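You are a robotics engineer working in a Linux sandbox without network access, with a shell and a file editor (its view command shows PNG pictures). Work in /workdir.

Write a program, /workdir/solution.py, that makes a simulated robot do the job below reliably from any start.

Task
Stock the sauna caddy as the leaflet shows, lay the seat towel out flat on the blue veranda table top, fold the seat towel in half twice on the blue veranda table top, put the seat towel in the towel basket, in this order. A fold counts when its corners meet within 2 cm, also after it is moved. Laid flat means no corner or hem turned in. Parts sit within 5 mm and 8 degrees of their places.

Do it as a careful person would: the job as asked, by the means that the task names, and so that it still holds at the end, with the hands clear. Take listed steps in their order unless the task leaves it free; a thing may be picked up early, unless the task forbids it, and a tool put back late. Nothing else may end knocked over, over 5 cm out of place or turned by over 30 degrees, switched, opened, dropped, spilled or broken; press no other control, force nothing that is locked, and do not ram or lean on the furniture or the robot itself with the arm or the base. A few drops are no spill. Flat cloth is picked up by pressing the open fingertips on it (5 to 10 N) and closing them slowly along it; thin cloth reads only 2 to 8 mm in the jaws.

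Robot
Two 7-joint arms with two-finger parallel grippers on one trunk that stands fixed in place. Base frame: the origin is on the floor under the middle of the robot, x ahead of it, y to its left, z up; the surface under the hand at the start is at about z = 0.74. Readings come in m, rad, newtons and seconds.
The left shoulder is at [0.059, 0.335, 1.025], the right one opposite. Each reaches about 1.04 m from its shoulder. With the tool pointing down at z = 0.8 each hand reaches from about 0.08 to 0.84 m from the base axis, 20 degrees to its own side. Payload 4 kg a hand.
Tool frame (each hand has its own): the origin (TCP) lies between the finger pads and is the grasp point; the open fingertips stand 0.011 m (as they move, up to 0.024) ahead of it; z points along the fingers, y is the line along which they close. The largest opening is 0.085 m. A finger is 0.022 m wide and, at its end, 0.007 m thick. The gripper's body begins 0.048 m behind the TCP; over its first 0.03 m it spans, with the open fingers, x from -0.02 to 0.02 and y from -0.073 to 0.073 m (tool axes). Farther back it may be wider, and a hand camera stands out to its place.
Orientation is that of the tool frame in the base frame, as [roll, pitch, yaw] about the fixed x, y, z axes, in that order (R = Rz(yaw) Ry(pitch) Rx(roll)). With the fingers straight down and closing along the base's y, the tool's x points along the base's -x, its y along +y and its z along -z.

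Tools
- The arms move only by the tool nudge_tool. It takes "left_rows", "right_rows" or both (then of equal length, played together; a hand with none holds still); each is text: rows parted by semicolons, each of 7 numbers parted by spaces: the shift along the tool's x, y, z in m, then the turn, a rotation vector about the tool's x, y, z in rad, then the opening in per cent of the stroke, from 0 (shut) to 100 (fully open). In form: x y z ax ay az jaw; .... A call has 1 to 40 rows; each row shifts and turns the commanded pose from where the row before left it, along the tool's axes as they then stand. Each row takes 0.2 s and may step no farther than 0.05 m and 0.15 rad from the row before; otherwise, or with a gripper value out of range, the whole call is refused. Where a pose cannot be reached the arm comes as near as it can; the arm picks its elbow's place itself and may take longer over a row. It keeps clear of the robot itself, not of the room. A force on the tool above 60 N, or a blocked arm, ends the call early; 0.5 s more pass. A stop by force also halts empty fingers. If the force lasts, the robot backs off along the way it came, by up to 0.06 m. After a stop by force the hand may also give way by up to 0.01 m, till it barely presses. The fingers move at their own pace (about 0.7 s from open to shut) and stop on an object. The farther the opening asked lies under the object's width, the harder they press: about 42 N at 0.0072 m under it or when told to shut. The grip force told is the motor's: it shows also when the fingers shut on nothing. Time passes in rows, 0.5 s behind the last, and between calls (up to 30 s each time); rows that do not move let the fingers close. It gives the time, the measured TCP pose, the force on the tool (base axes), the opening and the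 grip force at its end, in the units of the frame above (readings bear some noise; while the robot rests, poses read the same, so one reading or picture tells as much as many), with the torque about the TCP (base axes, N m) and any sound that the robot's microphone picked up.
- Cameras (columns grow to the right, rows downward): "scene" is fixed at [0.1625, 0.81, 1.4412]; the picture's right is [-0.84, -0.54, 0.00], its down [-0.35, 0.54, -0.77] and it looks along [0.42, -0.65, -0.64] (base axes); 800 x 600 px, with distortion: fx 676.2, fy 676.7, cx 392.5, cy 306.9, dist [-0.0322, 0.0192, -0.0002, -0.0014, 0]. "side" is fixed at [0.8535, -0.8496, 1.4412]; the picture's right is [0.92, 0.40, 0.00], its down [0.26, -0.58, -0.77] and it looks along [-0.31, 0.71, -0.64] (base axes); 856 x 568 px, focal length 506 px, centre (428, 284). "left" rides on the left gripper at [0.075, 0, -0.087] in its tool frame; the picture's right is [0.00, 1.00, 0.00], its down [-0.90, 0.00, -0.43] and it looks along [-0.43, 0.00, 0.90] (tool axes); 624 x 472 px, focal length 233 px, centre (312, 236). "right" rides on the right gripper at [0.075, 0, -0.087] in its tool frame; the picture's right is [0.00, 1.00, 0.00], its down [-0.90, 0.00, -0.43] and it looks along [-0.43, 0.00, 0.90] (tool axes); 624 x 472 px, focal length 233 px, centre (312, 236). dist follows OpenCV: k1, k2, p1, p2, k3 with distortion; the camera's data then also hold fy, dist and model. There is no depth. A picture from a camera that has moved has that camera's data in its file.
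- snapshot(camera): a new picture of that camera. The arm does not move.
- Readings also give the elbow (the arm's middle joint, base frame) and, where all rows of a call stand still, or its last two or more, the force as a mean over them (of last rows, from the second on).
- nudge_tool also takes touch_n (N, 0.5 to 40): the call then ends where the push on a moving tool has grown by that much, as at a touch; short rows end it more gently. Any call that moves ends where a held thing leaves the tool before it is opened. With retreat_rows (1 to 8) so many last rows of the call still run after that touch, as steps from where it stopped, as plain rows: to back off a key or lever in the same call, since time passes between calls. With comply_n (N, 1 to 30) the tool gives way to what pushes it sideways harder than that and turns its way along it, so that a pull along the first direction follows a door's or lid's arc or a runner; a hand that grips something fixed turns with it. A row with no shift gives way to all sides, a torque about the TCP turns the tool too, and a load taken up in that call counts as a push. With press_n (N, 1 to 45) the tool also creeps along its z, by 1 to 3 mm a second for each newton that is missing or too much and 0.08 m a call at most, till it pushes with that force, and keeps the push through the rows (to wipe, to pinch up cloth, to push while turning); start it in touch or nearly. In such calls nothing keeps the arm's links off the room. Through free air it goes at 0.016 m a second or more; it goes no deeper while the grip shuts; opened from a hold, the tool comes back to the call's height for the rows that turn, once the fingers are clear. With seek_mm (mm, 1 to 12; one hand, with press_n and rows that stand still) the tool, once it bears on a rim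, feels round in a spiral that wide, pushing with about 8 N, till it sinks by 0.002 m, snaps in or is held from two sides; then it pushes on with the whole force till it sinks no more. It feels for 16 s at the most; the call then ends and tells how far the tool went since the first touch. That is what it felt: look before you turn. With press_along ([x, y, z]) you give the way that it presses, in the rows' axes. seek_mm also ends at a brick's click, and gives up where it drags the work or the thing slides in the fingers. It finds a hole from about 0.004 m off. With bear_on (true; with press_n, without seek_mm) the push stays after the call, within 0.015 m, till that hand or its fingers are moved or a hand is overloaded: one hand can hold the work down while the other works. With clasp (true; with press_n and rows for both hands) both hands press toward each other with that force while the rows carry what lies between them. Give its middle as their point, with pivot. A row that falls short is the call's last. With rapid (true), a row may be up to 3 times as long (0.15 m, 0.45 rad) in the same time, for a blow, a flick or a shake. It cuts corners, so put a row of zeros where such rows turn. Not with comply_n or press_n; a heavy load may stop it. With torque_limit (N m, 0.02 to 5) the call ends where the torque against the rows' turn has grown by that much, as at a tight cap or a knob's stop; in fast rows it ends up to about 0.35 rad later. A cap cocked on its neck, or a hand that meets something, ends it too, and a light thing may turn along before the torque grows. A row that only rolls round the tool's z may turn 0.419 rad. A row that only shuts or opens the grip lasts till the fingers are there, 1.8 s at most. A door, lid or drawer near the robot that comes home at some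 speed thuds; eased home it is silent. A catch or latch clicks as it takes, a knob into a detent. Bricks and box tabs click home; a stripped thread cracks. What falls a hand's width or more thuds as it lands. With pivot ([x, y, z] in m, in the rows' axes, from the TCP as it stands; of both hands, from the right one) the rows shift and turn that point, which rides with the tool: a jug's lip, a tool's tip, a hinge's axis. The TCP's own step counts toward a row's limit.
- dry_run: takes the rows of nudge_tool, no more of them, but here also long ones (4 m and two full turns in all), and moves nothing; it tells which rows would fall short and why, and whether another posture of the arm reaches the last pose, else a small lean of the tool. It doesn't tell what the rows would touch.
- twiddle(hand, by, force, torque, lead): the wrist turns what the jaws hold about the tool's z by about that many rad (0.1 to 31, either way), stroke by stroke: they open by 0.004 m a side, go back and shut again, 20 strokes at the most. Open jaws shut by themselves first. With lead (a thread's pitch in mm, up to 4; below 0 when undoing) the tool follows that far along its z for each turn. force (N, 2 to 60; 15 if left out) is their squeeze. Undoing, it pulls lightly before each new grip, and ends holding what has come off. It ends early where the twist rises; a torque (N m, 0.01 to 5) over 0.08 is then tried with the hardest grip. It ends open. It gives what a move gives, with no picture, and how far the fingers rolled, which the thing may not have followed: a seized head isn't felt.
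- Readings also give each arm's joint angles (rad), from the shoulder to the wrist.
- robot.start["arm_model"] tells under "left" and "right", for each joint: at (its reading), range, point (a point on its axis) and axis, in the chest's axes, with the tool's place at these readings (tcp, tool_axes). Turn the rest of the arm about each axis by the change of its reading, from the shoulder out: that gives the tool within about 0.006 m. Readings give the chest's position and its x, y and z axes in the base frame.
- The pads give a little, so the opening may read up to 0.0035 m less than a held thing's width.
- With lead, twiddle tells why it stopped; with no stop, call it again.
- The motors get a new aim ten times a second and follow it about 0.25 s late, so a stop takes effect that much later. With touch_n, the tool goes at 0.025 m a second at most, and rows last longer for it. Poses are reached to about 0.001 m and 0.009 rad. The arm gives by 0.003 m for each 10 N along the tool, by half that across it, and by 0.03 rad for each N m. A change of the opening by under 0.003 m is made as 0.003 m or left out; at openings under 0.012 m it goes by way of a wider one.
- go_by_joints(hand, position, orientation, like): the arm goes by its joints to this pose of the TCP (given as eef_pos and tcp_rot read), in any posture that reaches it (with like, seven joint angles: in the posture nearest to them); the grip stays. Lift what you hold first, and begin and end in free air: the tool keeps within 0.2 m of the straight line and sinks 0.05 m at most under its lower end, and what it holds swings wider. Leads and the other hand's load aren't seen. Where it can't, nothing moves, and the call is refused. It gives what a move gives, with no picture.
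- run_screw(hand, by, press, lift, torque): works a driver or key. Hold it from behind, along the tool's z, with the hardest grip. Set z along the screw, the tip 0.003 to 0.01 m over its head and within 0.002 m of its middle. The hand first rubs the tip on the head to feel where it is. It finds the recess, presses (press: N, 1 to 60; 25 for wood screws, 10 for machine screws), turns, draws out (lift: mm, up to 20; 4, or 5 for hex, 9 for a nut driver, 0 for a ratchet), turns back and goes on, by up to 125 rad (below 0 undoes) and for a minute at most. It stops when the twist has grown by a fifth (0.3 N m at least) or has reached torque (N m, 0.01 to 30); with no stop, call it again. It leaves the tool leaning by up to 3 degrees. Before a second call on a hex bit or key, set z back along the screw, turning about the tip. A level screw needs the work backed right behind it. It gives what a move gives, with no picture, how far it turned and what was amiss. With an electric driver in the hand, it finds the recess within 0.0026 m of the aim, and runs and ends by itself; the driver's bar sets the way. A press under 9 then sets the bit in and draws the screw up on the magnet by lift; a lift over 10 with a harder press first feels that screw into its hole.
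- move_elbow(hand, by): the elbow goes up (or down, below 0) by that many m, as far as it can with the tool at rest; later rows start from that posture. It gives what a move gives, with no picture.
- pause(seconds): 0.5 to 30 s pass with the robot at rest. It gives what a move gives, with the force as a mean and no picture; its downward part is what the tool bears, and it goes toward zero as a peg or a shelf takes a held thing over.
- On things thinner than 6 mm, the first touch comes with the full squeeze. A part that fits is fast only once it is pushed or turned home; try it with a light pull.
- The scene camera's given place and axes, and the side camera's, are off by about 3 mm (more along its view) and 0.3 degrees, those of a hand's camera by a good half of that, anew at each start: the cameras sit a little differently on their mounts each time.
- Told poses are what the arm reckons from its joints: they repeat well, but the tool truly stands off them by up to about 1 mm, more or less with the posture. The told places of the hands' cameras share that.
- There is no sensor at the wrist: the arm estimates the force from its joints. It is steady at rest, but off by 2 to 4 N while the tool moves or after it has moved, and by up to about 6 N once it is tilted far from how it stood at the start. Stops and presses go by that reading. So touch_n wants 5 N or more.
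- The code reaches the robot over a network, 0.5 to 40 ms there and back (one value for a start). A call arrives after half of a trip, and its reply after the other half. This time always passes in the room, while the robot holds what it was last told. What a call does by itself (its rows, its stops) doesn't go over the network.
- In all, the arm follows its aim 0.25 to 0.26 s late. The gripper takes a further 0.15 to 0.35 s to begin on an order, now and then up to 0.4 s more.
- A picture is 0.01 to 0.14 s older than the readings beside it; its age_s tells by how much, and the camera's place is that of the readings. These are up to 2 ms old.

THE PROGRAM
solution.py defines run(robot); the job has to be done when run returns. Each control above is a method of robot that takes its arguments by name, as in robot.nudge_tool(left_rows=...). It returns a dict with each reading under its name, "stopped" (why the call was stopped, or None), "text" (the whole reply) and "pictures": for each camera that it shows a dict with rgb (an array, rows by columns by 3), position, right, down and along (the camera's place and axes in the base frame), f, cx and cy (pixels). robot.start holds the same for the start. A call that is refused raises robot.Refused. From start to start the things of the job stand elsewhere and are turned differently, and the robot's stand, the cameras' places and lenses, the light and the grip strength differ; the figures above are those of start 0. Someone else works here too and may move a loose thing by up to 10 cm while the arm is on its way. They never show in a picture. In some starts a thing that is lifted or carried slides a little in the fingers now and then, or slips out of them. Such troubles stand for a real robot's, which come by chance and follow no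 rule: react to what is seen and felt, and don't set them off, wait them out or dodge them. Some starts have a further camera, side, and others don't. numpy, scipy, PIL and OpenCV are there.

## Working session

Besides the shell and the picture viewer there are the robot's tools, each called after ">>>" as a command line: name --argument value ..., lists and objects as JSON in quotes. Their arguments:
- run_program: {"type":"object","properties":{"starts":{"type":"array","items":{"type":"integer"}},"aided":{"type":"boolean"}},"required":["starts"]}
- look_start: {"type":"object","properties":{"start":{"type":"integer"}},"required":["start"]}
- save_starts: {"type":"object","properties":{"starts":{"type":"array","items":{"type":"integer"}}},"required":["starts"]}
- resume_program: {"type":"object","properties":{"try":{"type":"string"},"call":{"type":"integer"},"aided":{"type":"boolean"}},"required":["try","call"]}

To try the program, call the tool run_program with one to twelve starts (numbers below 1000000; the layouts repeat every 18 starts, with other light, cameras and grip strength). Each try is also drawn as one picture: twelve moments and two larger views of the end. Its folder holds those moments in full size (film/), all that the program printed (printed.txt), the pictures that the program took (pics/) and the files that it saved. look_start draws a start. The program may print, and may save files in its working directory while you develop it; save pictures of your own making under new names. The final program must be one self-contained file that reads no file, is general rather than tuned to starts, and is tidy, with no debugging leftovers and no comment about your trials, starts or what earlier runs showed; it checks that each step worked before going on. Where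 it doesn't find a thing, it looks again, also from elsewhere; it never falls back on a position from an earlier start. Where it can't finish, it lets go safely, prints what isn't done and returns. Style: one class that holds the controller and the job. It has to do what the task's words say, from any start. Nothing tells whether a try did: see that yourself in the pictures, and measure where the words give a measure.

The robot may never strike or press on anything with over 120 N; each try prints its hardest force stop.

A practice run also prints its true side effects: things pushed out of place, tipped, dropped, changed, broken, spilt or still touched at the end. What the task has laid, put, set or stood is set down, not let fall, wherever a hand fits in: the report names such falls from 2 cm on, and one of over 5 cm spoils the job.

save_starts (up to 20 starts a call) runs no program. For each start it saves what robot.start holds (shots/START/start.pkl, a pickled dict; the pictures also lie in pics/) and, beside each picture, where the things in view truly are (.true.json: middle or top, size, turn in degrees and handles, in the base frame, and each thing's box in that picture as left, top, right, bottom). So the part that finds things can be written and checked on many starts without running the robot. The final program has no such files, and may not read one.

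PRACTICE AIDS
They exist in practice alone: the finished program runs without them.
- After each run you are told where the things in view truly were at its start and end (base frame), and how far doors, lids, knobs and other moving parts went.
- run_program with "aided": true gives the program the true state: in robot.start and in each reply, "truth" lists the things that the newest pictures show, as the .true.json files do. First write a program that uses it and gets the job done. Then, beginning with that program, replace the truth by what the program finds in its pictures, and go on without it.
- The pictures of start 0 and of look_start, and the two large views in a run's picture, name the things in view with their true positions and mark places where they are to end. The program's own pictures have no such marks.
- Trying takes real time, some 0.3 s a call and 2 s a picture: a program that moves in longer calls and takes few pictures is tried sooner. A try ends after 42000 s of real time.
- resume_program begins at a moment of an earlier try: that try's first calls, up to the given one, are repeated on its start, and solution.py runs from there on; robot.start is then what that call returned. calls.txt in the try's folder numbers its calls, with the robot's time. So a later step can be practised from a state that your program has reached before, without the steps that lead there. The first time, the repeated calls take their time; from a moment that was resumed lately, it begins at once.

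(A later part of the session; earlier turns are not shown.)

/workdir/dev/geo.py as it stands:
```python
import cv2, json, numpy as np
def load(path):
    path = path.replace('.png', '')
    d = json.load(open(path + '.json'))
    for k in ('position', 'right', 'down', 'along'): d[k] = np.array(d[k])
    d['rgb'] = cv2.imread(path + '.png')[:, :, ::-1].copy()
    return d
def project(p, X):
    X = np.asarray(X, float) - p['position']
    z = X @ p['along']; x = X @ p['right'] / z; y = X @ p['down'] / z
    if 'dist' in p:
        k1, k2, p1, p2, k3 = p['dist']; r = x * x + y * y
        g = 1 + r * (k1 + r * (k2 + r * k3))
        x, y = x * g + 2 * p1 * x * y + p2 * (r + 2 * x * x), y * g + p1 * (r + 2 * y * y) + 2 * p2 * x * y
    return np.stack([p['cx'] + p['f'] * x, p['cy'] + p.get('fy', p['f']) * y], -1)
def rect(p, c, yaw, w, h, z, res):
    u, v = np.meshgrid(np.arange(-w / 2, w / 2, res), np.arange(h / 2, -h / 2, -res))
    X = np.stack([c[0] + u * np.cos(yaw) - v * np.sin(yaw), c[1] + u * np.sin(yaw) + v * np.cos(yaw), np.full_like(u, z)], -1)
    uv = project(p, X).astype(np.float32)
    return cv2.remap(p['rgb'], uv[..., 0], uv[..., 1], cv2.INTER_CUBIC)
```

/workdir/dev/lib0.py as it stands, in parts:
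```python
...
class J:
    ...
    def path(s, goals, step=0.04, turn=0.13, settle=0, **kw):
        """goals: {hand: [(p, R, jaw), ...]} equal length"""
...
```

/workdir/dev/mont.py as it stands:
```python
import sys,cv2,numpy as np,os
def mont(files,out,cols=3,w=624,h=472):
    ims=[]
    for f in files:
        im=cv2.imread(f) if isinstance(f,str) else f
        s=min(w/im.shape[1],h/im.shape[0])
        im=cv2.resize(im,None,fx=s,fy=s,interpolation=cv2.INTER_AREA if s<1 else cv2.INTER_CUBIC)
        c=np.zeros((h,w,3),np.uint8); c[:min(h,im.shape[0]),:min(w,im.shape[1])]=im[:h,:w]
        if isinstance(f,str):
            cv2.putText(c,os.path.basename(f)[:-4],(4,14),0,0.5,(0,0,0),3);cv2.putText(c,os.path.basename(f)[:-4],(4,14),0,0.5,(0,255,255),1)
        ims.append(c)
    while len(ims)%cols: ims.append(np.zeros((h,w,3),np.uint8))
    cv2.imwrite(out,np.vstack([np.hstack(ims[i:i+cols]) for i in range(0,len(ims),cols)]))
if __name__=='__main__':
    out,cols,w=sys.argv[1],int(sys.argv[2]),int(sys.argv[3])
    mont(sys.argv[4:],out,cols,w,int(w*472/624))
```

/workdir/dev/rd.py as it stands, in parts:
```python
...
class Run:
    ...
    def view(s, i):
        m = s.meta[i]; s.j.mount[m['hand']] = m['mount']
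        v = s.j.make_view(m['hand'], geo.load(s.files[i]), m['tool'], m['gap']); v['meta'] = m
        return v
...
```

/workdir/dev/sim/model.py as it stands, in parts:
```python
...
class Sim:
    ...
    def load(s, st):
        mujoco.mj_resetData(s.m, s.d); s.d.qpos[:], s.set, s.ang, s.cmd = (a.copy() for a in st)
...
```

View /workdir/v/a.png

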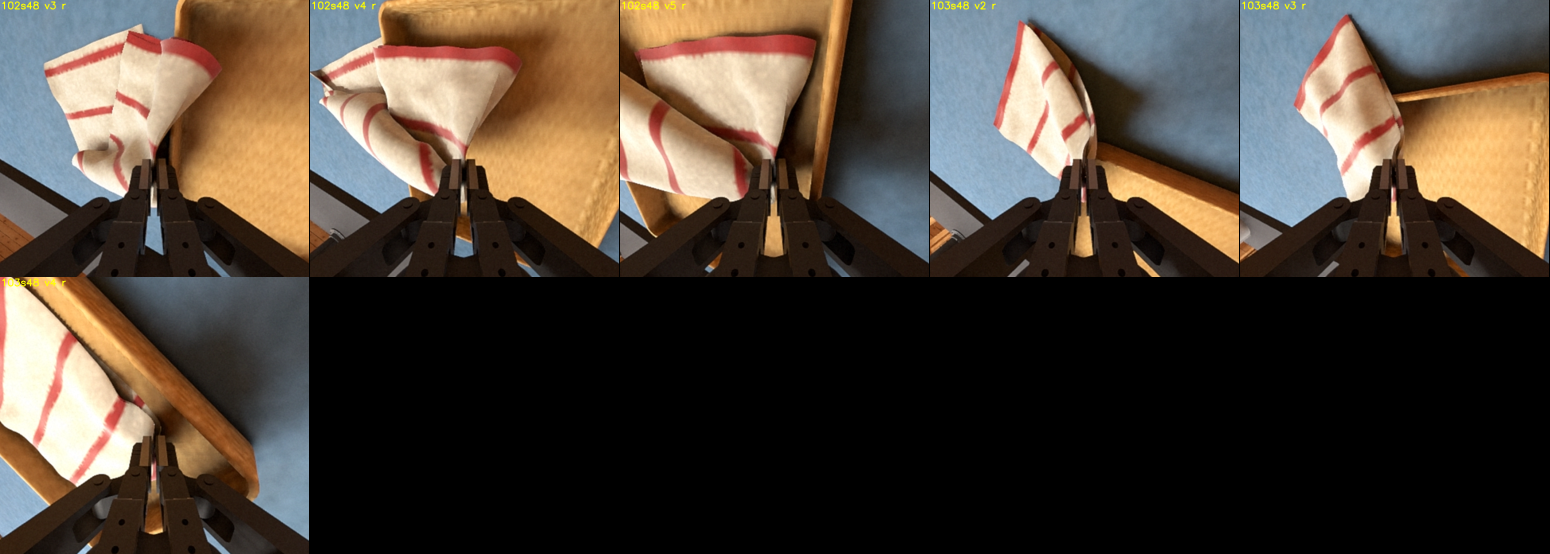

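```bash
cd /workdir && cat dev/res.py; cat dev/lg; cat runs/103_start48/log.txt | cut -c1-220; echo; cat runs/100_start48/log.txt | cut -c1-220; grep -h margins runs/09[4-9]*/log.txt runs/10*/log.txt | cut -c1-200; cat dev/story.py
```

```text
"""set a job up for a resumed try"""
from devjob import *
import re
class R(Dev):
    DEPTH=0.002; INSET=0.012; GAP=0.04; ROUNDS=6; FOLD_GAP=0.04
    def restore(s, run):
        log = open(f'/workdir/runs/{run}/log.txt').read(); f = lambda t: np.array(t.split(), float)
        m = re.findall(r'calibrated \[(.*?)\] \S+ \[(.*?)\]', log)[-1]
        s.caddy = f(m[0]); s.mount['left'] = f(m[1]) / 1000
        s.leaflet = f(re.findall(r'leaflet \[(.*?)\]', log)[-1]); s.basket = f(re.findall(r'basket \[(.*?)\]', log)[-1])
        s.front = float(re.findall(r'front ([\d.]+)', log)[-1]); s.site = f(re.findall(r'site \[(.*?)\]', log)[-1])
        s.stocked = list(PARTS)
        s.note('calibrated', s.caddy, 1, s.mount['left'] * 1000); s.note('leaflet', s.leaflet); s.note('front', s.front, 'basket', s.basket); s.note('site', s.site); s.note('STOCKED')
        for h in SIDE:
            s.goal[h] = s.goal[h]._replace(yaw=s.wrist_yaw(h, s.goal[h], s.goal[h].yaw)[0])
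    def truth(s):
        return (s.things('seat towel') or [None])[0]
    def tell(s, tag):
        t = s.truth()
        if t: s.note('T', tag, 'open', t['lies_open'], 'top', t['top_z'], t['own_corners'])
    def true_corners(s, tag=None):
        s.robot.snapshot(camera='scene')
        c = np.array(s.truth()['own_corners'])
        if tag: s.note('C', tag, np.round((c - (0, 0, 0.741)) * 1000).astype(int).tolist(), s.truth()['top_z'])
        return c
    def peek(s, *hands):
        for h in hands: s.look(h)
    def side(s, place, way=(0.0, 1.0), hand='right', lean=0.55, lift=0.05):
        way = np.array(way); old = s.goal[hand]
        yaw = s.wrist_yaw(hand, place, bearing(way))[0]
        s.go(hand, s.leaning(hand, place, 0.13, yaw, STROKE), s.leaning(hand, place, lift, yaw, STROKE, lean * way), rest=2); s.look(hand)
        s.go(hand, s.leaning(hand, place, 0.13, yaw, STROKE))
    def scene(s):
        s.robot.snapshot(camera='scene')
def guard(fn, cls=R):
    def run(robot):
        j = cls(robot)
        try: fn(j)
        except Exception: j.note(traceback.format_exc())
        finally: j.save()
    return run
#!/bin/bash
# last run's log, short
d=$(ls -d /workdir/runs/${1:-[0-9]}* | tail -1); echo $d; tail -n +6 $d/log.txt | grep -v "T round\|AT \|] level \| touch " | sed 's/, /,/g; s/ t[0-9]* r/ r/' | cut -c1-${2:-170}
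[0 v-1 t514 r0] calibrated [0.4656 0.4054 4.4413] 1 [-0.3375 -0.9046  0.2188 -0.1862 -3.0881  1.2843]
[0 v-1 t514 r0] leaflet [0.6778 0.3603 0.034 ]
[0 v-1 t514 r0] front 0.22600000000000012 basket [ 0.4988 -0.3902  0.219 ]
[0 v-1 t514 r0] site [0.445 0.015]
[0 v-1 t514 r0] STOCKED
[0 v-1 t514 r0] VAR {'FROM': '100_start48', 'LEAD': (-1, -1), 'AT': (-1, -1), 'JPIN': 0.056, 'JADV': 0.012, 'JFLOOR': 0.008, 'D': 0.025}
[2 v0 t516 r2] sheet [ 8.  3. 11.  4.] stray 6.0 area 1.085
[6 v0 t527 r18] rest 0.0036 [-0.6, -0.2, 0.6]
[7 v0 t529 r35] slid [-1.7, 0.9, 3.0]
[10 v1 t536 r46] sheet [ 8.  2. 10.  2.] stray 7.3 area 1.078
[11 v1 t536 r47] REL slid 13 [[-3, 4, 1], [-3, 12, 6], [-5, 6, 8]] L1 [481.  47.   0.] 0.085
[14 v1 t547 r58] level right -0.0003
[15 v1 t551 r82] eased [0.0031]
[16 v1 t551 r83] REL pinched 12 [[-3, 4, 1], [-2, 10, 7], [-3, 2, 7]] L1 [482.  43.   0.] 0.0031
[19 v2 t554 r110] REL third 12 [[-4, 4, 1], [-4, 10, 6], [-3, 2, 7]] L1 [ 530. -100.    0.] 0.0031
[22 v3 t556 r130] REL two 9 [[-1, 5, 1], [6, 6, 5], [3, -1, 6]] L1 [ 588. -154.    0.] 0.0031
[25 v4 t559 r156] REL down 13 [[1, -1, 1], [6, -6, 7], [-5, -8, 10]] L1 [ 569. -275.    5.] 0.0031
[29 v4 t564 r179] REL left 12 [[1, 0, 1], [6, -5, 7], [-5, -7, 9]] L1 [ 568. -277.    5.] 0.0222
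[33 v5 t573 r186] C stowed [[569, -277, 6], [574, -282, 12], [563, -284, 14], [568, -277, 5]] 0.76
[36 v6 t577 r190] == stowed 12 over 78 centre [-6.  9.]

[0 v-1 t472 r0] calibrated [0.4656 0.4054 4.4413] 1 [-0.3375 -0.9046  0.2188 -0.1862 -3.0881  1.2843]
[0 v-1 t472 r0] leaflet [0.6778 0.3603 0.034 ]
[0 v-1 t472 r0] front 0.22600000000000012 basket [ 0.4988 -0.3902  0.219 ]
[0 v-1 t472 r0] site [0.445 0.015]
[0 v-1 t472 r0] STOCKED
[0 v-1 t472 r0] VAR {'FROM': '093_start48', 'DO': 'right line stow'}
[2 v0 t474 r2] T round open 0.5 top 0.753 [[0.318, 0.231, 0.744], [0.314, -0.201, 0.743], [0.313, -0.208, 0.741], [0.323, 0.227, 0.741]]
[2 v0 t474 r2] sheet [-2.  4. 11.  2.] stray 8.2 area 1.04
[3 v0 t477 r4] HOME right [-2.546, -0.093, -2.505, 1.541, -0.052, 1.525, 2.983]
[9 v1 t491 r19] level right -0.0002
[10 v1 t495 r45] eased [0.0023]
[11 v1 t495 r46] C pinched [[318, 231, 3], [318, -194, 10], [320, -188, 0], [323, 227, 0]] 0.761
[14 v2 t497 r56] C lifted [[318, 231, 4], [314, -167, 86], [317, -165, 82], [323, 227, 0]] 0.832
[17 v3 t501 r81] C over [[318, 231, 4], [319, 186, 96], [323, 173, 96], [323, 227, 0]] 0.838
[19 v3 t503 r95] C down [[319, 230, 2], [323, 234, 20], [332, 223, 34], [323, 227, 0]] 0.775
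[23 v4 t507 r109] C left [[319, 231, 2], [317, 238, 6], [316, 232, 8], [323, 228, 0]] 0.757
[26 v5 t511 r114] C quarter [[319, 231, 2], [317, 238, 6], [316, 232, 8], [323, 228, 0]] 0.757
[26 v5 t511 r114] == quarter 13
[26 v5 t511 r114] AT quarter 26
[28 v6 t514 r117] T round open 0.26 top 0.757 [[0.319, 0.231, 0.743], [0.317, 0.238, 0.747], [0.316, 0.232, 0.749], [0.323, 0.228, 0.741]]
[28 v6 t514 r117] sheet [7. 4. 8. 5.] stray 4.0 area 1.081
[29 v6 t514 r118] C quarter [[319, 231, 2], [317, 238, 6], [316, 232, 8], [323, 228, 0]] 0.757
[29 v6 t514 r118] == quarter 13
[29 v6 t514 r118] AT quarter 29
[36 v7 t532 r137] rest 0.0036 [-0.2, 0.3, 0.2]
[37 v7 t538 r187] slid [-1.5, 1.2, 1.7]
[39 v7 t541 r194] C quarter [[573, -183, 1], [574, -190, 6], [576, -185, 7], [570, -179, 0]] 0.756
[39 v7 t541 r194] == quarter 13
[39 v7 t541 r194] AT quarter 39
[41 v8 t544 r197] T round open 0.27 top 0.756 [[0.573, -0.183, 0.742], [0.574, -0.19, 0.747], [0.576, -0.185, 0.748], [0.57, -0.179, 0.741]]
[41 v8 t544 r197] sheet [10.  7.  7.  7.] stray 5.5 area 1.099
[44 v8 t554 r207] touch right [ 0.57  -0.171  0.757 -2.794 -0.    -0.06   0.074] 0.0003
[45 v8 t558 r231] shut [(0.0066, [1.2, -3.6, 11.9])]
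[46 v8 t561 r254] eased [0.0043]
[48 v9 t561 r256] C pinched [[552, -137, 9], [548, -139, 18], [553, -137, 17], [558, -151, 10]] 0.778
[48 v9 t561 r256] tow -130 -127 [[0.557, -0.135], [0.631, -0.223], [0.639, -0.303], [0.58, -0.376], [0.455, -0.442]]
[50 v9 t564 r282] C third [[640, -252, 90], [637, -254, 99], [641, -252, 98], [648, -248, 5]] 0.857
[52 v9 t567 r298] C two [[606, -354, 90], [603, -355, 99], [607, -354, 99], [616, -285, 12]] 0.857
[54 v9 t570 r327] C down [[453, -440, 25], [449, -438, 35], [453, -441, 34], [582, -257, 0]] 0.795
[58 v9 t575 r359] C left [[418, -468, 5], [416, -465, 14], [422, -473, 13], [580, -258, 0]] 0.792
[58 v9 t575 r359] iron ['right'] [0]
[60 v9 t579 r369] level right 0.0026
  [63] STOP stopped in row 2 (right hand): the held thing left the tool; the commanded pose is now the measured one
[68 v11 t595 r422] C stowed [[416, -467, 5], [411, -471, 8], [417, -478, 7], [580, -258, 0]] 0.79
[71 v12 t599 r426] == stowed 273 over 11 centre [27. 19.]
[4 v1 t477 r4] margins left [20. 20. 21. 20. 20. 20. 20. 22. 20. 21. 20. 20. 19.]
[7 v2 t481 r8] margins right [52. 16. 15. 15. 15. 13. 13. 12. 12. 12. 12. 11. 10.]
"""one line per step of a whole try"""
import sys, re, glob, numpy as np
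for pat in sys.argv[1:]:
  for d in sorted(glob.glob('/workdir/runs/'+pat), key=lambda d:(d[:17],int(d.split('start')[1]))):
    out=[]; 
    for l in open(d+'/log.txt'):
        if m:=re.search(r'v(\d+) .* T round open (\S+) top \S+ (.*)',l):
            c=np.array(eval(m[3])); s=np.linalg.norm(np.roll(c,-1,0)[:,:2]-c[:,:2],axis=1)
            out.append(f'v{m[1]}:{m[2]}'+(f"({round(1000*max((0.432,0.332,0.432,0.332)-s))})" if float(m[2])>0.9 else ''))
        elif m:=re.search(r'STEP (\w+)',l): out.append(m[1].upper() if m[1]!='spread' else '')
        elif m:=re.search(r'\] hems \w+ \[\]',l): out.append('heap')
        elif m:=re.search(r'\] LAY (\w+) ',l): out.append(m[1])
        elif m:=re.search(r'\] (shut|chewed) \[\((\S+?),',l): out.append(m[1][0]+str(round(1000*float(m[2]),1))) if any(k in ''.join(out[-4:]) for k in ('SECOND','STOW')) else 0
        elif m:=re.search(r'\] eased \[(\S+?)\]',l): out.append('e'+str(round(1000*float(m[1]),1))) if any(k in ''.join(out[-6:]) for k in ('SECOND','STOW')) else 0
        elif m:=re.search(r'LAY (\w)\w+ (\w)\w+ \[\s*(\S+)\s+(\S+)\] (\S+)',l): out.append(m[1]+m[2].upper()+('s' if m[5]=='0.43' else '+' if m[3][0]!='-' else '-'))
        elif 'T kite' in l: out.append('k')
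        elif m:=re.search(r'span (\d\.\d\d)',l): out.append(m[1])
        elif 'no room' in l: out.append('#') if out[-1]!='#' else 0
        elif 'held thing left' in l: out.append('SLIP')
        elif 'STOP' in l: out.append('STOP')
        elif 'out of reach' in l: out.append('R')
        elif 'hung False' in l: out.append('lost')
        elif m:=re.search(r'== (\w+) (\d+|\[.*?\])',l): out.append(f'<{m[2]}>')
        elif 'Traceback' in l: out.append('CRASH')
        elif 'SETBACK' in l: out.append('setback')
        elif m:=re.search(r'VAR (.*)',l): out.append(re.sub(r"[{}' ]|[A-Z0-9]+':",'',m[1]))
        if m:=re.search(r' r(\d+)\]',l): t=m[1]
    print(d.split('/')[-1],f'r{t}',' '.join(o for o in out if o))
```

```bash
cd /workdir && python3 dev/story.py '093*' && grep -h "C half" runs/093*/log.txt | cut -c1-140 && python3 - <<'E'
import re,glob,numpy as np
seen={}
for d in sorted(glob.glob('/workdir/runs/0[589]*_start*')):
    try: log=open(d+'/log.txt').read()
    except: continue
    s=int(d.split('start')[1])%18
    m=re.findall(r'front ([\d.]+) basket \[(.*?)\]',log); t=re.findall(r'site \[(.*?)\]',log); c=re.findall(r'calibrated \[(.*?)\]',log); l=re.findall(r'leaflet \[(.*?)\]',log)
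    if m and t and c and l: seen[s]=dict(front=float(m[-1][0]),basket=np.array(m[-1][1].split(),float),site=np.array(t[-1].split(),float),caddy=np.array(c[-1].split(),float),leaflet=np.array(l[-1].split(),float))
for s in sorted(seen): print(s,{k:np.round(v,3).tolist() for k,v in seen[s].items()})
import pickle; L=pickle.load(open('/workdir/dev/layouts.pkl','rb')); print(type(L),len(L)); print(L[0])
E
```

```text
093_start36 r3138 0.07 v42:0.27 heap R k 0.35 v46:0.26 heap k 0.34 R k 0.38 v52:0.46 side v55:0.8 near v58:0.99(8) FIRST v61:0.51 <[4. 8.]> SECOND s7.1 c8.4 c8.0 c7.6 e7.6 v69:0.26 <8> STOW s5.2 e5.2 SLIP <9>
093_start37 r3677 0.07 v42:0.27 heap R k 0.42 v46:0.32 heap k 0.42 v50:0.43 # side v53:0.82 near v56:0.97(13) flip v59:0.95(92) near v62:0.99(8) SMOOTH v68:0.99(8) FIRST v71:0.51 <[ 6. 11.]> SECOND s6.1 e2.4 v73:0.49 peel v76:0.99(11) SMOOTH v82:0.98(11) FIRST v85:0.49 <[4. 7.]> SECOND s6.5 e6.1 R R R R R v90:0.25 heap k v93:0.18 heap
093_start38 r2429 0.07 v42:0.27 heap k 0.41 v46:0.47 side v49:0.97(20) SMOOTH v55:0.97(21) flip v64:0.99(11) SMOOTH SLIP v70:0.99(6) FIRST v73:0.5 <[ 5. 15.]> SECOND s4.6 e4.2 v78:0.25 <82> STOW s6.8 e4.6 SLIP R R <71>
093_start39 r3707 0.06 v42:0.27 heap k 0.41 v46:0.33 heap k 0.50 v50:0.57 side v53:0.56 side v56:0.89 far v59:0.96(25) side R v60:0.96(25) flip v63:0.9 near v66:0.99(13) FIRST v69:0.47 peel v72:0.49 far v75:0.46 far v78:0.49 heap R k 0.41 v82:0.41 far
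093_start40 r3517 0.06 setback v50:0.27 heap k 0.37 v54:0.34 near v57:0.77 far v60:0.94(79) side v63:0.96(15) SMOOTH SLIP v69:0.98(8) FIRST v72:0.5 <[7. 9.]> SECOND R v73:0.5 <[7. 9.]> SECOND R v74:0.5 <[7. 9.]> SECOND R v75:0.5 <[7. 9.]> SECOND R v76:0.5 peel v79:0.56 far v82:0.58 side R v83:0.58 heap R k R R v88:0.2 heap R k R 0.47 R v92:0.48 side R
093_start42 r3692 0.07 v42:0.27 heap k 0.42 v46:0.47 # side v49:0.81 near v52:0.99(8) FIRST v55:0.5 <[ 6. 23.]> SECOND s8.1 c4.8 e3.6 v58:0.49 peel v61:0.99(9) FIRST v64:0.48 peel v67:0.63 far v70:0.98(7) FIRST v73:0.5 heap R k R k R R R k 0.37 v81:0.49 # side R v82:0.49 # side R v83:0.49 # side R v84:0.49 heap SLIP
093_start43 r1949 0.07 v42:0.27 heap k 0.43 v46:0.5 # side v49:0.98(17) SMOOTH v54:0.98(17) FIRST v57:0.51 <[ 7. 14.]> SECOND s7.9 c7.6 c8.4 c7.6 e7.2 v65:0.26 <19> STOW s5.3 e4.8 <27>
093_start46 r2685 0.06 setback v48:0.24 heap k 0.42 v52:0.36 near v55:0.41 flip v58:0.69 side v61:0.99(12) FIRST v64:0.5 <[ 7. 12.]> SECOND s2.3 e2.3 v66:0.49 <[7. 8.]> SECOND s7.9 c6.9 e2.6 v69:0.5 <[7. 7.]> SECOND s9.6 c5.6 e2.6 v75:0.26 <126> STOW s5.6 e5.3 <156>
093_start47 r3664 0.06 v42:0.27 heap k 0.25 k 0.42 v48:0.42 heap k 0.32 k SLIP v54:0.23 heap k SLIP 0.36 k 0.36 k 0.35 v64:0.66 near v67:0.86 side
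093_start48 r3702 0.06 v42:0.27 heap k 0.42 v47:0.51 side v50:0.7 near v53:0.88 far v56:0.99(8) FIRST v59:0.5 <[7. 7.]> SECOND s8.2 c3.1 e3.1 v62:0.49 <[2. 8.]> SECOND s8.6 c3.1 e3.1 v65:0.49 <[ 8. 14.]> SECOND s6.6 e2.7 v70:0.25 <140> STOW s5.9 e3.9 v73:0.25 heap e3.1 k v76:0.17 heap k 0.28 k 0.29 k
093_start51 r3059 0.07 SLIP setback v48:0.27 heap R k 0.36 k 0.45 v54:0.54 # side v57:0.65 near v60:0.97(41) SMOOTH v67:0.97(25) flip SLIP v70:0.99(3) FIRST v73:0.51 <[9. 9.]> SECOND s6.7 e4.0 v78:0.24 <41> R STOW s6.4 e4.0 v81:0.24 <48> R STOW s5.1 e3.2 v84:0.24 <45> R STOW s6.4 e5.6 <59>
093_start52 r2895 0.06 v42:0.27 heap k 0.30 k 0.42 v50:0.52 # side v53:0.96(24) SMOOTH SLIP v59:0.97(11) FIRST v62:0.5 <[11. 13.]> SECOND s3.2 e2.9 v64:0.49 <[11. 30.]> SECOND s4.8 e3.2 v66:0.49 <[11. 11.]> SECOND s8.1 c3.2 e3.2 v72:0.24 <86> STOW s8.1 c6.4 e6.0 SLIP R R <74>
[287 v61 t503 r2231] C half [[470, 221, 0], [463, -213, 8], [461, -213, 11], [465, 215, 0]] 0.753
[326 v71 t570 r2466] C half [[404, 152, 2], [407, -278, 11], [410, -284, 2], [410, 151, 0]] 0.752
[396 v85 t693 r3054] C half [[409, 145, 0], [431, -289, 0], [426, -291, 4], [409, 141, 2]] 0.766
[279 v73 t467 r1788] C half [[316, 232, 0], [322, -205, 0], [319, -205, 4], [318, 222, 11]] 0.752
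[318 v72 t531 r1862] C half [[382, 268, 0], [383, -166, 0], [381, -173, 1], [375, 262, 1]] 0.755
[326 v73 t543 r1875] C half [[382, 268, 0], [383, -166, 0], [381, -173, 1], [375, 262, 1]] 0.755
[334 v74 t556 r1889] C half [[382, 268, 0], [383, -166, 0], [381, -173, 1], [375, 262, 1]] 0.755
[342 v75 t570 r1904] C half [[382, 268, 0], [383, -166, 0], [381, -173, 1], [375, 262, 1]] 0.755
[242 v55 t395 r1381] C half [[324, 245, 1], [334, -185, 0], [355, -195, 0], [323, 239, 0]] 0.76
[228 v57 t371 r1203] C half [[343, 241, 0], [331, -194, 1], [327, -200, 3], [334, 231, 3]] 0.755
[284 v64 t498 r1817] C half [[364, 331, 1], [361, -100, 7], [364, -105, 3], [376, 330, 0]] 0.756
[296 v66 t518 r1902] C half [[365, 330, 0], [360, -95, 7], [363, -100, 3], [373, 329, 0]] 0.753
[310 v69 t546 r2069] C half [[363, 330, 0], [360, -92, 7], [363, -97, 3], [370, 329, 0]] 0.754
[270 v59 t472 r1804] C half [[318, 231, 3], [314, -201, 2], [313, -208, 0], [323, 227, 0]] 0.753
[284 v62 t497 r1931] C half [[322, 230, 4], [312, -193, 2], [310, -201, 0], [322, 228, 3]] 0.762
[298 v65 t521 r2062] C half [[332, 230, 12], [312, -189, 2], [310, -197, 0], [326, 228, 0]] 0.772
[321 v73 t556 r2166] C half [[437, 214, 2], [436, -217, 1], [441, -225, 0], [445, 211, 0]] 0.754
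[265 v62 t446 r1984] C half [[327, 235, 9], [320, -191, 0], [324, -201, 0], [336, 234, 0]] 0.76
[277 v64 t466 r2062] C half [[331, 231, 12], [319, -188, 0], [323, -198, 0], [344, 205, 19]] 0.764
[289 v66 t488 r2168] C half [[328, 238, 1], [319, -185, 0], [323, -195, 0], [337, 232, 1]] 0.758
0 {'front': 0.376, 'basket': [0.595, -0.418, -0.001], 'site': [0.59, 0.0], 'caddy': [0.624, 0.397, 4.59], 'leaflet': [0.826, 0.314, -0.081]}
1 {'front': 0.322, 'basket': [0.614, -0.441, 0.014], 'site': [0.535, -0.06], 'caddy': [0.561, 0.389, 5.796], 'leaflet': [0.805, 0.168, 0.026]}
2 {'front': 0.223, 'basket': [0.516, -0.407, -0.074], 'site': [0.45, 0.01], 'caddy': [0.458, 0.45, 5.024], 'leaflet': [0.672, 0.285, 0.022]}
3 {'front': 0.277, 'basket': [0.467, -0.281, -0.006], 'site': [0.5, 0.125], 'caddy': [0.473, 0.561, 2.004], 'leaflet': [0.736, 0.476, 0.144]}
4 {'front': 0.274, 'basket': [0.487, -0.376, -0.294], 'site': [0.505, 0.05], 'caddy': [0.492, 0.473, 1.114], 'leaflet': [0.748, 0.383, 0.022]}
5 {'front': 0.328, 'basket': [0.485, -0.351, 0.059], 'site': [0.55, 0.035], 'caddy': [0.568, 0.392, 4.754], 'leaflet': [0.784, 0.233, 0.034]}
6 {'front': 0.226, 'basket': [0.545, -0.38, 0.159], 'site': [0.45, 0.04], 'caddy': [0.453, 0.452, 4.684], 'leaflet': [0.675, 0.415, 0.006]}
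7 {'front': 0.226, 'basket': [0.507, -0.386, 0.046], 'site': [0.465, 0.025], 'caddy': [0.443, 0.397, 4.698], 'leaflet': [0.684, 0.298, 0.084]}
8 {'front': 0.274, 'basket': [0.465, -0.424, -0.286], 'site': [0.48, 0.015], 'caddy': [0.509, 0.428, 4.728], 'leaflet': [0.713, 0.287, -0.134]}
9 {'front': 0.328, 'basket': [0.511, -0.347, -0.066], 'site': [0.57, 0.03], 'caddy': [0.527, 0.372, 4.694], 'leaflet': [0.802, 0.325, 0.042]}
10 {'front': 0.271, 'basket': [0.555, -0.29, 0.006], 'site': [0.49, 0.115], 'caddy': [0.498, 0.561, 4.514], 'leaflet': [0.726, 0.388, -0.031]}
11 {'front': 0.274, 'basket': [0.534, -0.427, -0.414], 'site': [0.49, 0.025], 'caddy': [0.517, 0.432, 4.74], 'leaflet': [0.732, 0.235, -0.086]}
12 {'front': 0.226, 'basket': [0.499, -0.39, 0.219], 'site': [0.445, 0.015], 'caddy': [0.466, 0.405, 4.441], 'leaflet': [0.678, 0.36, 0.034]}
13 {'front': 0.274, 'basket': [0.441, -0.387, -0.014], 'site': [0.505, -0.02], 'caddy': [0.47, 0.4, 3.961], 'leaflet': [0.732, 0.265, 0.079]}
15 {'front': 0.373, 'basket': [0.588, -0.399, -0.101], 'site': [0.565, -0.005], 'caddy': [0.573, 0.432, 2.277], 'leaflet': [0.789, 0.235, -0.088]}
16 {'front': 0.226, 'basket': [0.457, -0.411, 0.106], 'site': [0.445, 0.01], 'caddy': [0.446, 0.462, 1.585], 'leaflet': [0.67, 0.267, -0.028]}
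17 {'front': 0.274, 'basket': [0.477, -0.274, 0.266], 'site': [0.495, 0.14], 'caddy': [0.524, 0.588, 5.554], 'leaflet': [0.739, 0.482, 0.086]}
<class 'dict'> 18
{'caddy': array([0.6235, 0.3961, 4.5895]), 'leaflet': array([ 0.8188,  0.3163, -0.031 ]), 'basket': array([ 0.5893, -0.4182, -0.006 ]), 'front': 0.3730000000000002, 'site': array([ 0.57 , -0.005])}
```

```bash
cd /workdir && grep -B2 "out of reach" runs/093_start39/log.txt runs/093_start40/log.txt runs/093_start42/log.txt runs/093_start36/log.txt runs/093_start51/log.txt -h | cut -c1-260 | head -120
```

```text
[260 v59 t484 r1888] hems side [([[0.68, 0.332], [0.35, 0.348]], 1.94, 'side'), ([[0.325, -0.076], [0.652, -0.076]], 1.85, 'side'), ([[0.325, -0.076], [0.641, -0.084]], 1.82, 'side')]
[260 v59 t484 r1888] LAY side keep [0. 1.] 0.43 0.211
  [263] !! right hand out of reach, approached as far as the arm can: row 13 (row 13: the arm would meet the other arm; short by 0.035 m and 0.087 rad)
--
[395 v78 t763 r3237] shut [(0.004, [-1.4, 0.7, 6.5])]
[396 v78 t765 r3258] eased [0.004]
  [398] !! left hand out of reach, approached as far as the arm can: row 3 (row 3: joint 1, 7 at its end (1 is at the shoulder); short by 0.039 m and 0.052 rad)
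--
[318 v72 t531 r1862] AT half 318
[318 v72 t531 r1862] STEP second
  [320] !! left hand out of reach, approached as far as the arm can: row 7 (row 7: joint 3, 7 at its end (1 is at the shoulder); short by 0.032 m and 0.017 rad)
--
[326 v73 t543 r1875] AT half 326
[326 v73 t543 r1875] STEP second
  [328] !! left hand out of reach, approached as far as the arm can: row 8 (row 8: joint 3, 7 at its end (1 is at the shoulder); short by 0.032 m and 0.017 rad)
--
[334 v74 t556 r1889] AT half 334
[334 v74 t556 r1889] STEP second
  [336] !! left hand out of reach, approached as far as the arm can: row 7 (row 7: joint 3, 7 at its end (1 is at the shoulder); short by 0.011 m and 0.017 rad)
--
[342 v75 t570 r1904] AT half 342
[342 v75 t570 r1904] STEP second
  [344] !! left hand out of reach, approached as far as the arm can: row 7 (row 7: joint 3, 7 at its end (1 is at the shoulder); short by 0.011 m and 0.017 rad)
--
[392 v82 t667 r2386] hems None [([[0.371, -0.015], [0.647, -0.168]], 0.83, 'side'), ([[0.371, -0.015], [0.637, -0.17]], 0.82, 'side'), ([[0.647, -0.168], [0.679, 0.259]], 0.82, 'far')]
[392 v82 t667 r2386] LAY side keep [-0. -1.] 0.43 0.199
  [394] !! left hand out of reach, approached as far as the arm can: row 34 (row 34: joint 3, 7 at its end (1 is at the shoulder); short by 0.004 m and 0.017 rad)
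--
[402 v83 t702 r2450] shut [(0.0024, [0.9, 1.6, 4.6])]
[403 v83 t705 r2471] eased [0.0024]
  [405] !! left hand out of reach, approached as far as the arm can: row 3 (row 3: joint 1, 7 at its end (1 is at the shoulder); short by 0.009 m and 0.017 rad)
[409 v85 t719 r2592] T kite open 0.26 top 0.918 [[0.534, 0.127, 0.746], [0.586, 0.001, 0.766], [0.545, -0.181, 0.901], [0.51, 0.004, 0.741]]
[409 v85 t719 r2592] corners [[[0.536, 0.127], [-0.291, -0.957]], [[0.53, 0.127], [-0.178, -0.984]]]
  [410] !! left hand out of reach, approached as far as the arm can: row 7 (row 7: joint 3, 7 at its end (1 is at the shoulder); short by 0.023 m and 0.017 rad)
  [414] !! left hand out of reach, approached as far as the arm can: row 1 (row 1: joint 3, 7 at its end (1 is at the shoulder); short by 0.023 m and 0.035 rad)
--
[436 v88 t771 r2985] shut [(0.0028, [-0.4, -0.3, 5.8])]
[437 v88 t774 r3005] eased [0.0028]
  [439] !! left hand out of reach, approached as far as the arm can: row 3 (row 3: joint 1, 7 at its end (1 is at the shoulder); short by 0.01 m and 0.017 rad)
--
[446 v90 t794 r3183] shut [(0.002, [-0.2, 1.1, 6.2])]
[447 v90 t797 r3198] eased [0.002]
  [451] !! left hand out of reach, approached as far as the arm can: row 3 (row 3: joint 3, 7 at its end (1 is at the shoulder); short by 0.038 m and 0.052 rad)
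[451 v91 t806 r3274] span 0.4706016783905991
[454 v91 t812 r3323] C down [[634, 256, 2], [417, -64, 0], [652, -213, 7], [394, 51, 0]] 0.769
  [455] !! left hand out of reach, approached as far as the arm can: row 1 (row 1: joint 3, 7 at its end (1 is at the shoulder); short by 0.005 m and 0.035 rad)
--
[471 v94 t852 r3504] C hung [[633, -215, 458], [656, -172, 114], [357, -198, 53], [341, -175, 462]] 1.213
[473 v94 t854 r3517] C sunk [[635, -214, 420], [660, -177, 76], [358, -199, 15], [338, -176, 424]] 1.175
  [474] !! right hand out of reach, approached as far as the arm can: row 15 (row 15: the arm would meet the other arm; short by 0.024 m and 0.017 rad)
--
[369 v73 t632 r2577] shut [(0.0068, [-1.9, 1.8, 8.8])]
[370 v73 t635 r2602] eased [0.0029]
  [372] !! left hand out of reach, approached as far as the arm can: row 4 (row 4: joint 1, 7 at its end (1 is at the shoulder); short by 0.03 m and 0.052 rad)
--
[379 v75 t658 r2798] shut [(0.0029, [-1.0, 0.8, 6.7])]
[380 v75 t660 r2825] eased [0.0029]
  [383] !! right hand out of reach, approached as far as the arm can: row 2 (row 2: joint 3, 7 at its end (1 is at the shoulder); short by 0.007 m and 0.017 rad)
--
[394 v77 t689 r3046] shut [(0.0068, [-1.3, 0.1, 8.5])]
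[395 v77 t692 r3071] eased [0.0023]
  [397] !! left hand out of reach, approached as far as the arm can: row 2 (row 2: joint 3, 7 at its end (1 is at the shoulder); short by 0.004 m and 0.017 rad)
  [398] !! left hand out of reach, approached as far as the arm can: row 3 (row 3: joint 3, 7 at its end (1 is at the shoulder); short by 0.011 m and 0.035 rad)
  [402] !! left hand out of reach, approached as far as the arm can: row 4 (row 4: joint 1, 7 at its end (1 is at the shoulder); short by 0.03 m and 0.052 rad)
--
[422 v81 t752 r3511] no room [ 0.479  0.264  0.    -0.01   0.182  0.05 ] [ 0.45   0.209  0.01   0.     0.182 -0.5  ]
[422 v81 t752 r3511] LAY side keep [0. 1.] 0.43 0.182
  [424] !! right hand out of reach, approached as far as the arm can: row 33 (row 33: joint 3, 7 at its end (1 is at the shoulder); short by 0.004 m and 0.017 rad)
--
[428 v82 t773 r3535] no room [0.479 0.265 0.    0.03  0.114 0.05 ] [ 0.45   0.169  0.01   0.     0.114 -0.5  ]
[428 v82 t773 r3535] LAY side keep [0. 1.] 0.43 0.183
  [430] !! right hand out of reach, approached as far as the arm can: row 34 (row 34: joint 3, 7 at its end (1 is at the shoulder); short by 0.004 m and 0.017 rad)
--
[434 v83 t794 r3560] no room [ 0.479  0.264  0.    -0.014  0.182  0.05 ] [ 0.45   0.209  0.01   0.     0.182 -0.5  ]
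[434 v83 t794 r3561] LAY side keep [0. 1.] 0.43 0.182
  [436] !! right hand out of reach, approached as far as the arm can: row 32 (row 32: joint 3, 7 at its end (1 is at the shoulder); short by 0.004 m and 0.017 rad)
--
[152 v42 t218 r378] shut [(0.0056, [-1.9, -0.8, 6.8])]
[153 v42 t221 r412] eased [0.0032]
  [156] !! left hand out of reach, approached as far as the arm can: row 9 (row 9: joint 4 at its end (1 is at the shoulder); short by 0.014 m and 0.087 rad)
--
[190 v48 t307 r1083] eased [0.0024]
[194 v49 t313 r1137] span 0.3427250685161897
  [200] !! left hand out of reach, approached as far as the arm can: row 12 (row 12: joint 6 at its end (1 is at the shoulder); short by 0.017 m and 0.122 rad)
--
[171 v48 t250 r422] shut [(0.0061, [-1.0, -0.4, 6.1])]
[172 v48 t253 r448] eased [0.0029]
  [175] !! left hand out of reach, approached as far as the arm can: row 10 (row 10: joint 4, 6 at its end (1 is at the shoulder); short by 0.011 m and 0.052 rad)
--
[347 v78 t602 r2430] == quarter 41
[347 v78 t602 r2430] AT quarter 347
  [348] !! left hand out of reach, approached as far as the arm can: row 5 (row 5: the arm would meet the other arm; short by 0.012 m and 0.0 rad)
--
[361 v81 t635 r2562] == quarter 48
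[361 v81 t635 r2562] AT quarter 361
  [362] !! left hand out of reach, approached as far as the arm can: row 5 (row 5: the arm would meet the other arm; short by 0.028 m and 0.0 rad)
--
[375 v84 t670 r2702] == quarter 45
[375 v84 t670 r2702] AT quarter 375
  [376] !! left hand out of reach, approached as far as the arm can: row 5 (row 5: the arm would meet the other arm; short by 0.026 m and 0.0 rad)
```

```bash
cd /workdir && cat dev/rd.py && cd dev && cat > /tmp/b1.py <<'E'
import sys; sys.path.insert(0,'/workdir/dev')
from rd import *
r=Run('/workdir/runs/103_start48')
ims=[]
for i in (1,5,6):
    v=r.view(i); ims.append(cv2.imread(r.files[i])); t=v['tint'][...,1]
    ims.append(cv2.applyColorMap(np.uint8(np.clip((t+0.9)/1.3,0,1)*255),cv2.COLORMAP_JET))
mont(ims,'/workdir/v/a.png',2,624,472)
E
python3 /tmp/b1.py
```

```text
"""reading runs"""
import sys, glob, pickle, os
sys.path.insert(0, '/workdir/dev')
from core import *
import geo
from mont import mont
np.set_printoptions(suppress=True, linewidth=200, precision=4)
class _R: pass
def job(cls=SaunaJob):
    r = _R(); r.start = pickle.load(open('/workdir/shots/0/start.pkl', 'rb')); return cls(r)
class Run:
    def __init__(s, d, cls=SaunaJob):
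        s.d = d if os.path.isdir(d) else glob.glob('/workdir/runs/' + d)[0]
        s.meta = pickle.load(open(s.d + '/views.pkl', 'rb'))
        s.files = [f for f in sorted(glob.glob(s.d + '/pics/*.png'), key=lambda f: int(os.path.basename(f).split('_')[0])) if not os.path.basename(f).startswith('000') and ('left' in f[-10:] or 'right' in f[-10:])]
        s.files = s.files[len(s.files) - len(s.meta):]
        s.j = job(cls)
    def view(s, i):
        m = s.meta[i]; s.j.mount[m['hand']] = m['mount']
        v = s.j.make_view(m['hand'], geo.load(s.files[i]), m['tool'], m['gap']); v['meta'] = m
        return v
    def bgr(s, i):
        im = cv2.imread(s.files[i]); cv2.putText(im, f'v{i}', (4, 460), 0, 0.8, (0, 255, 255), 2); return im
if __name__ == '__main__':
    r = Run(sys.argv[1]); cols = int(sys.argv[2]); w = int(sys.argv[3]); idx = []
    for a in sys.argv[4:]:
        idx += list(range(int(a.split(':')[0]), min(len(r.meta), int(a.split(':')[1])))) if ':' in a else [int(a)]
    mont([r.bgr(i) for i in idx], '/workdir/v/a.png', cols, w, int(w * 472 / 624))
```

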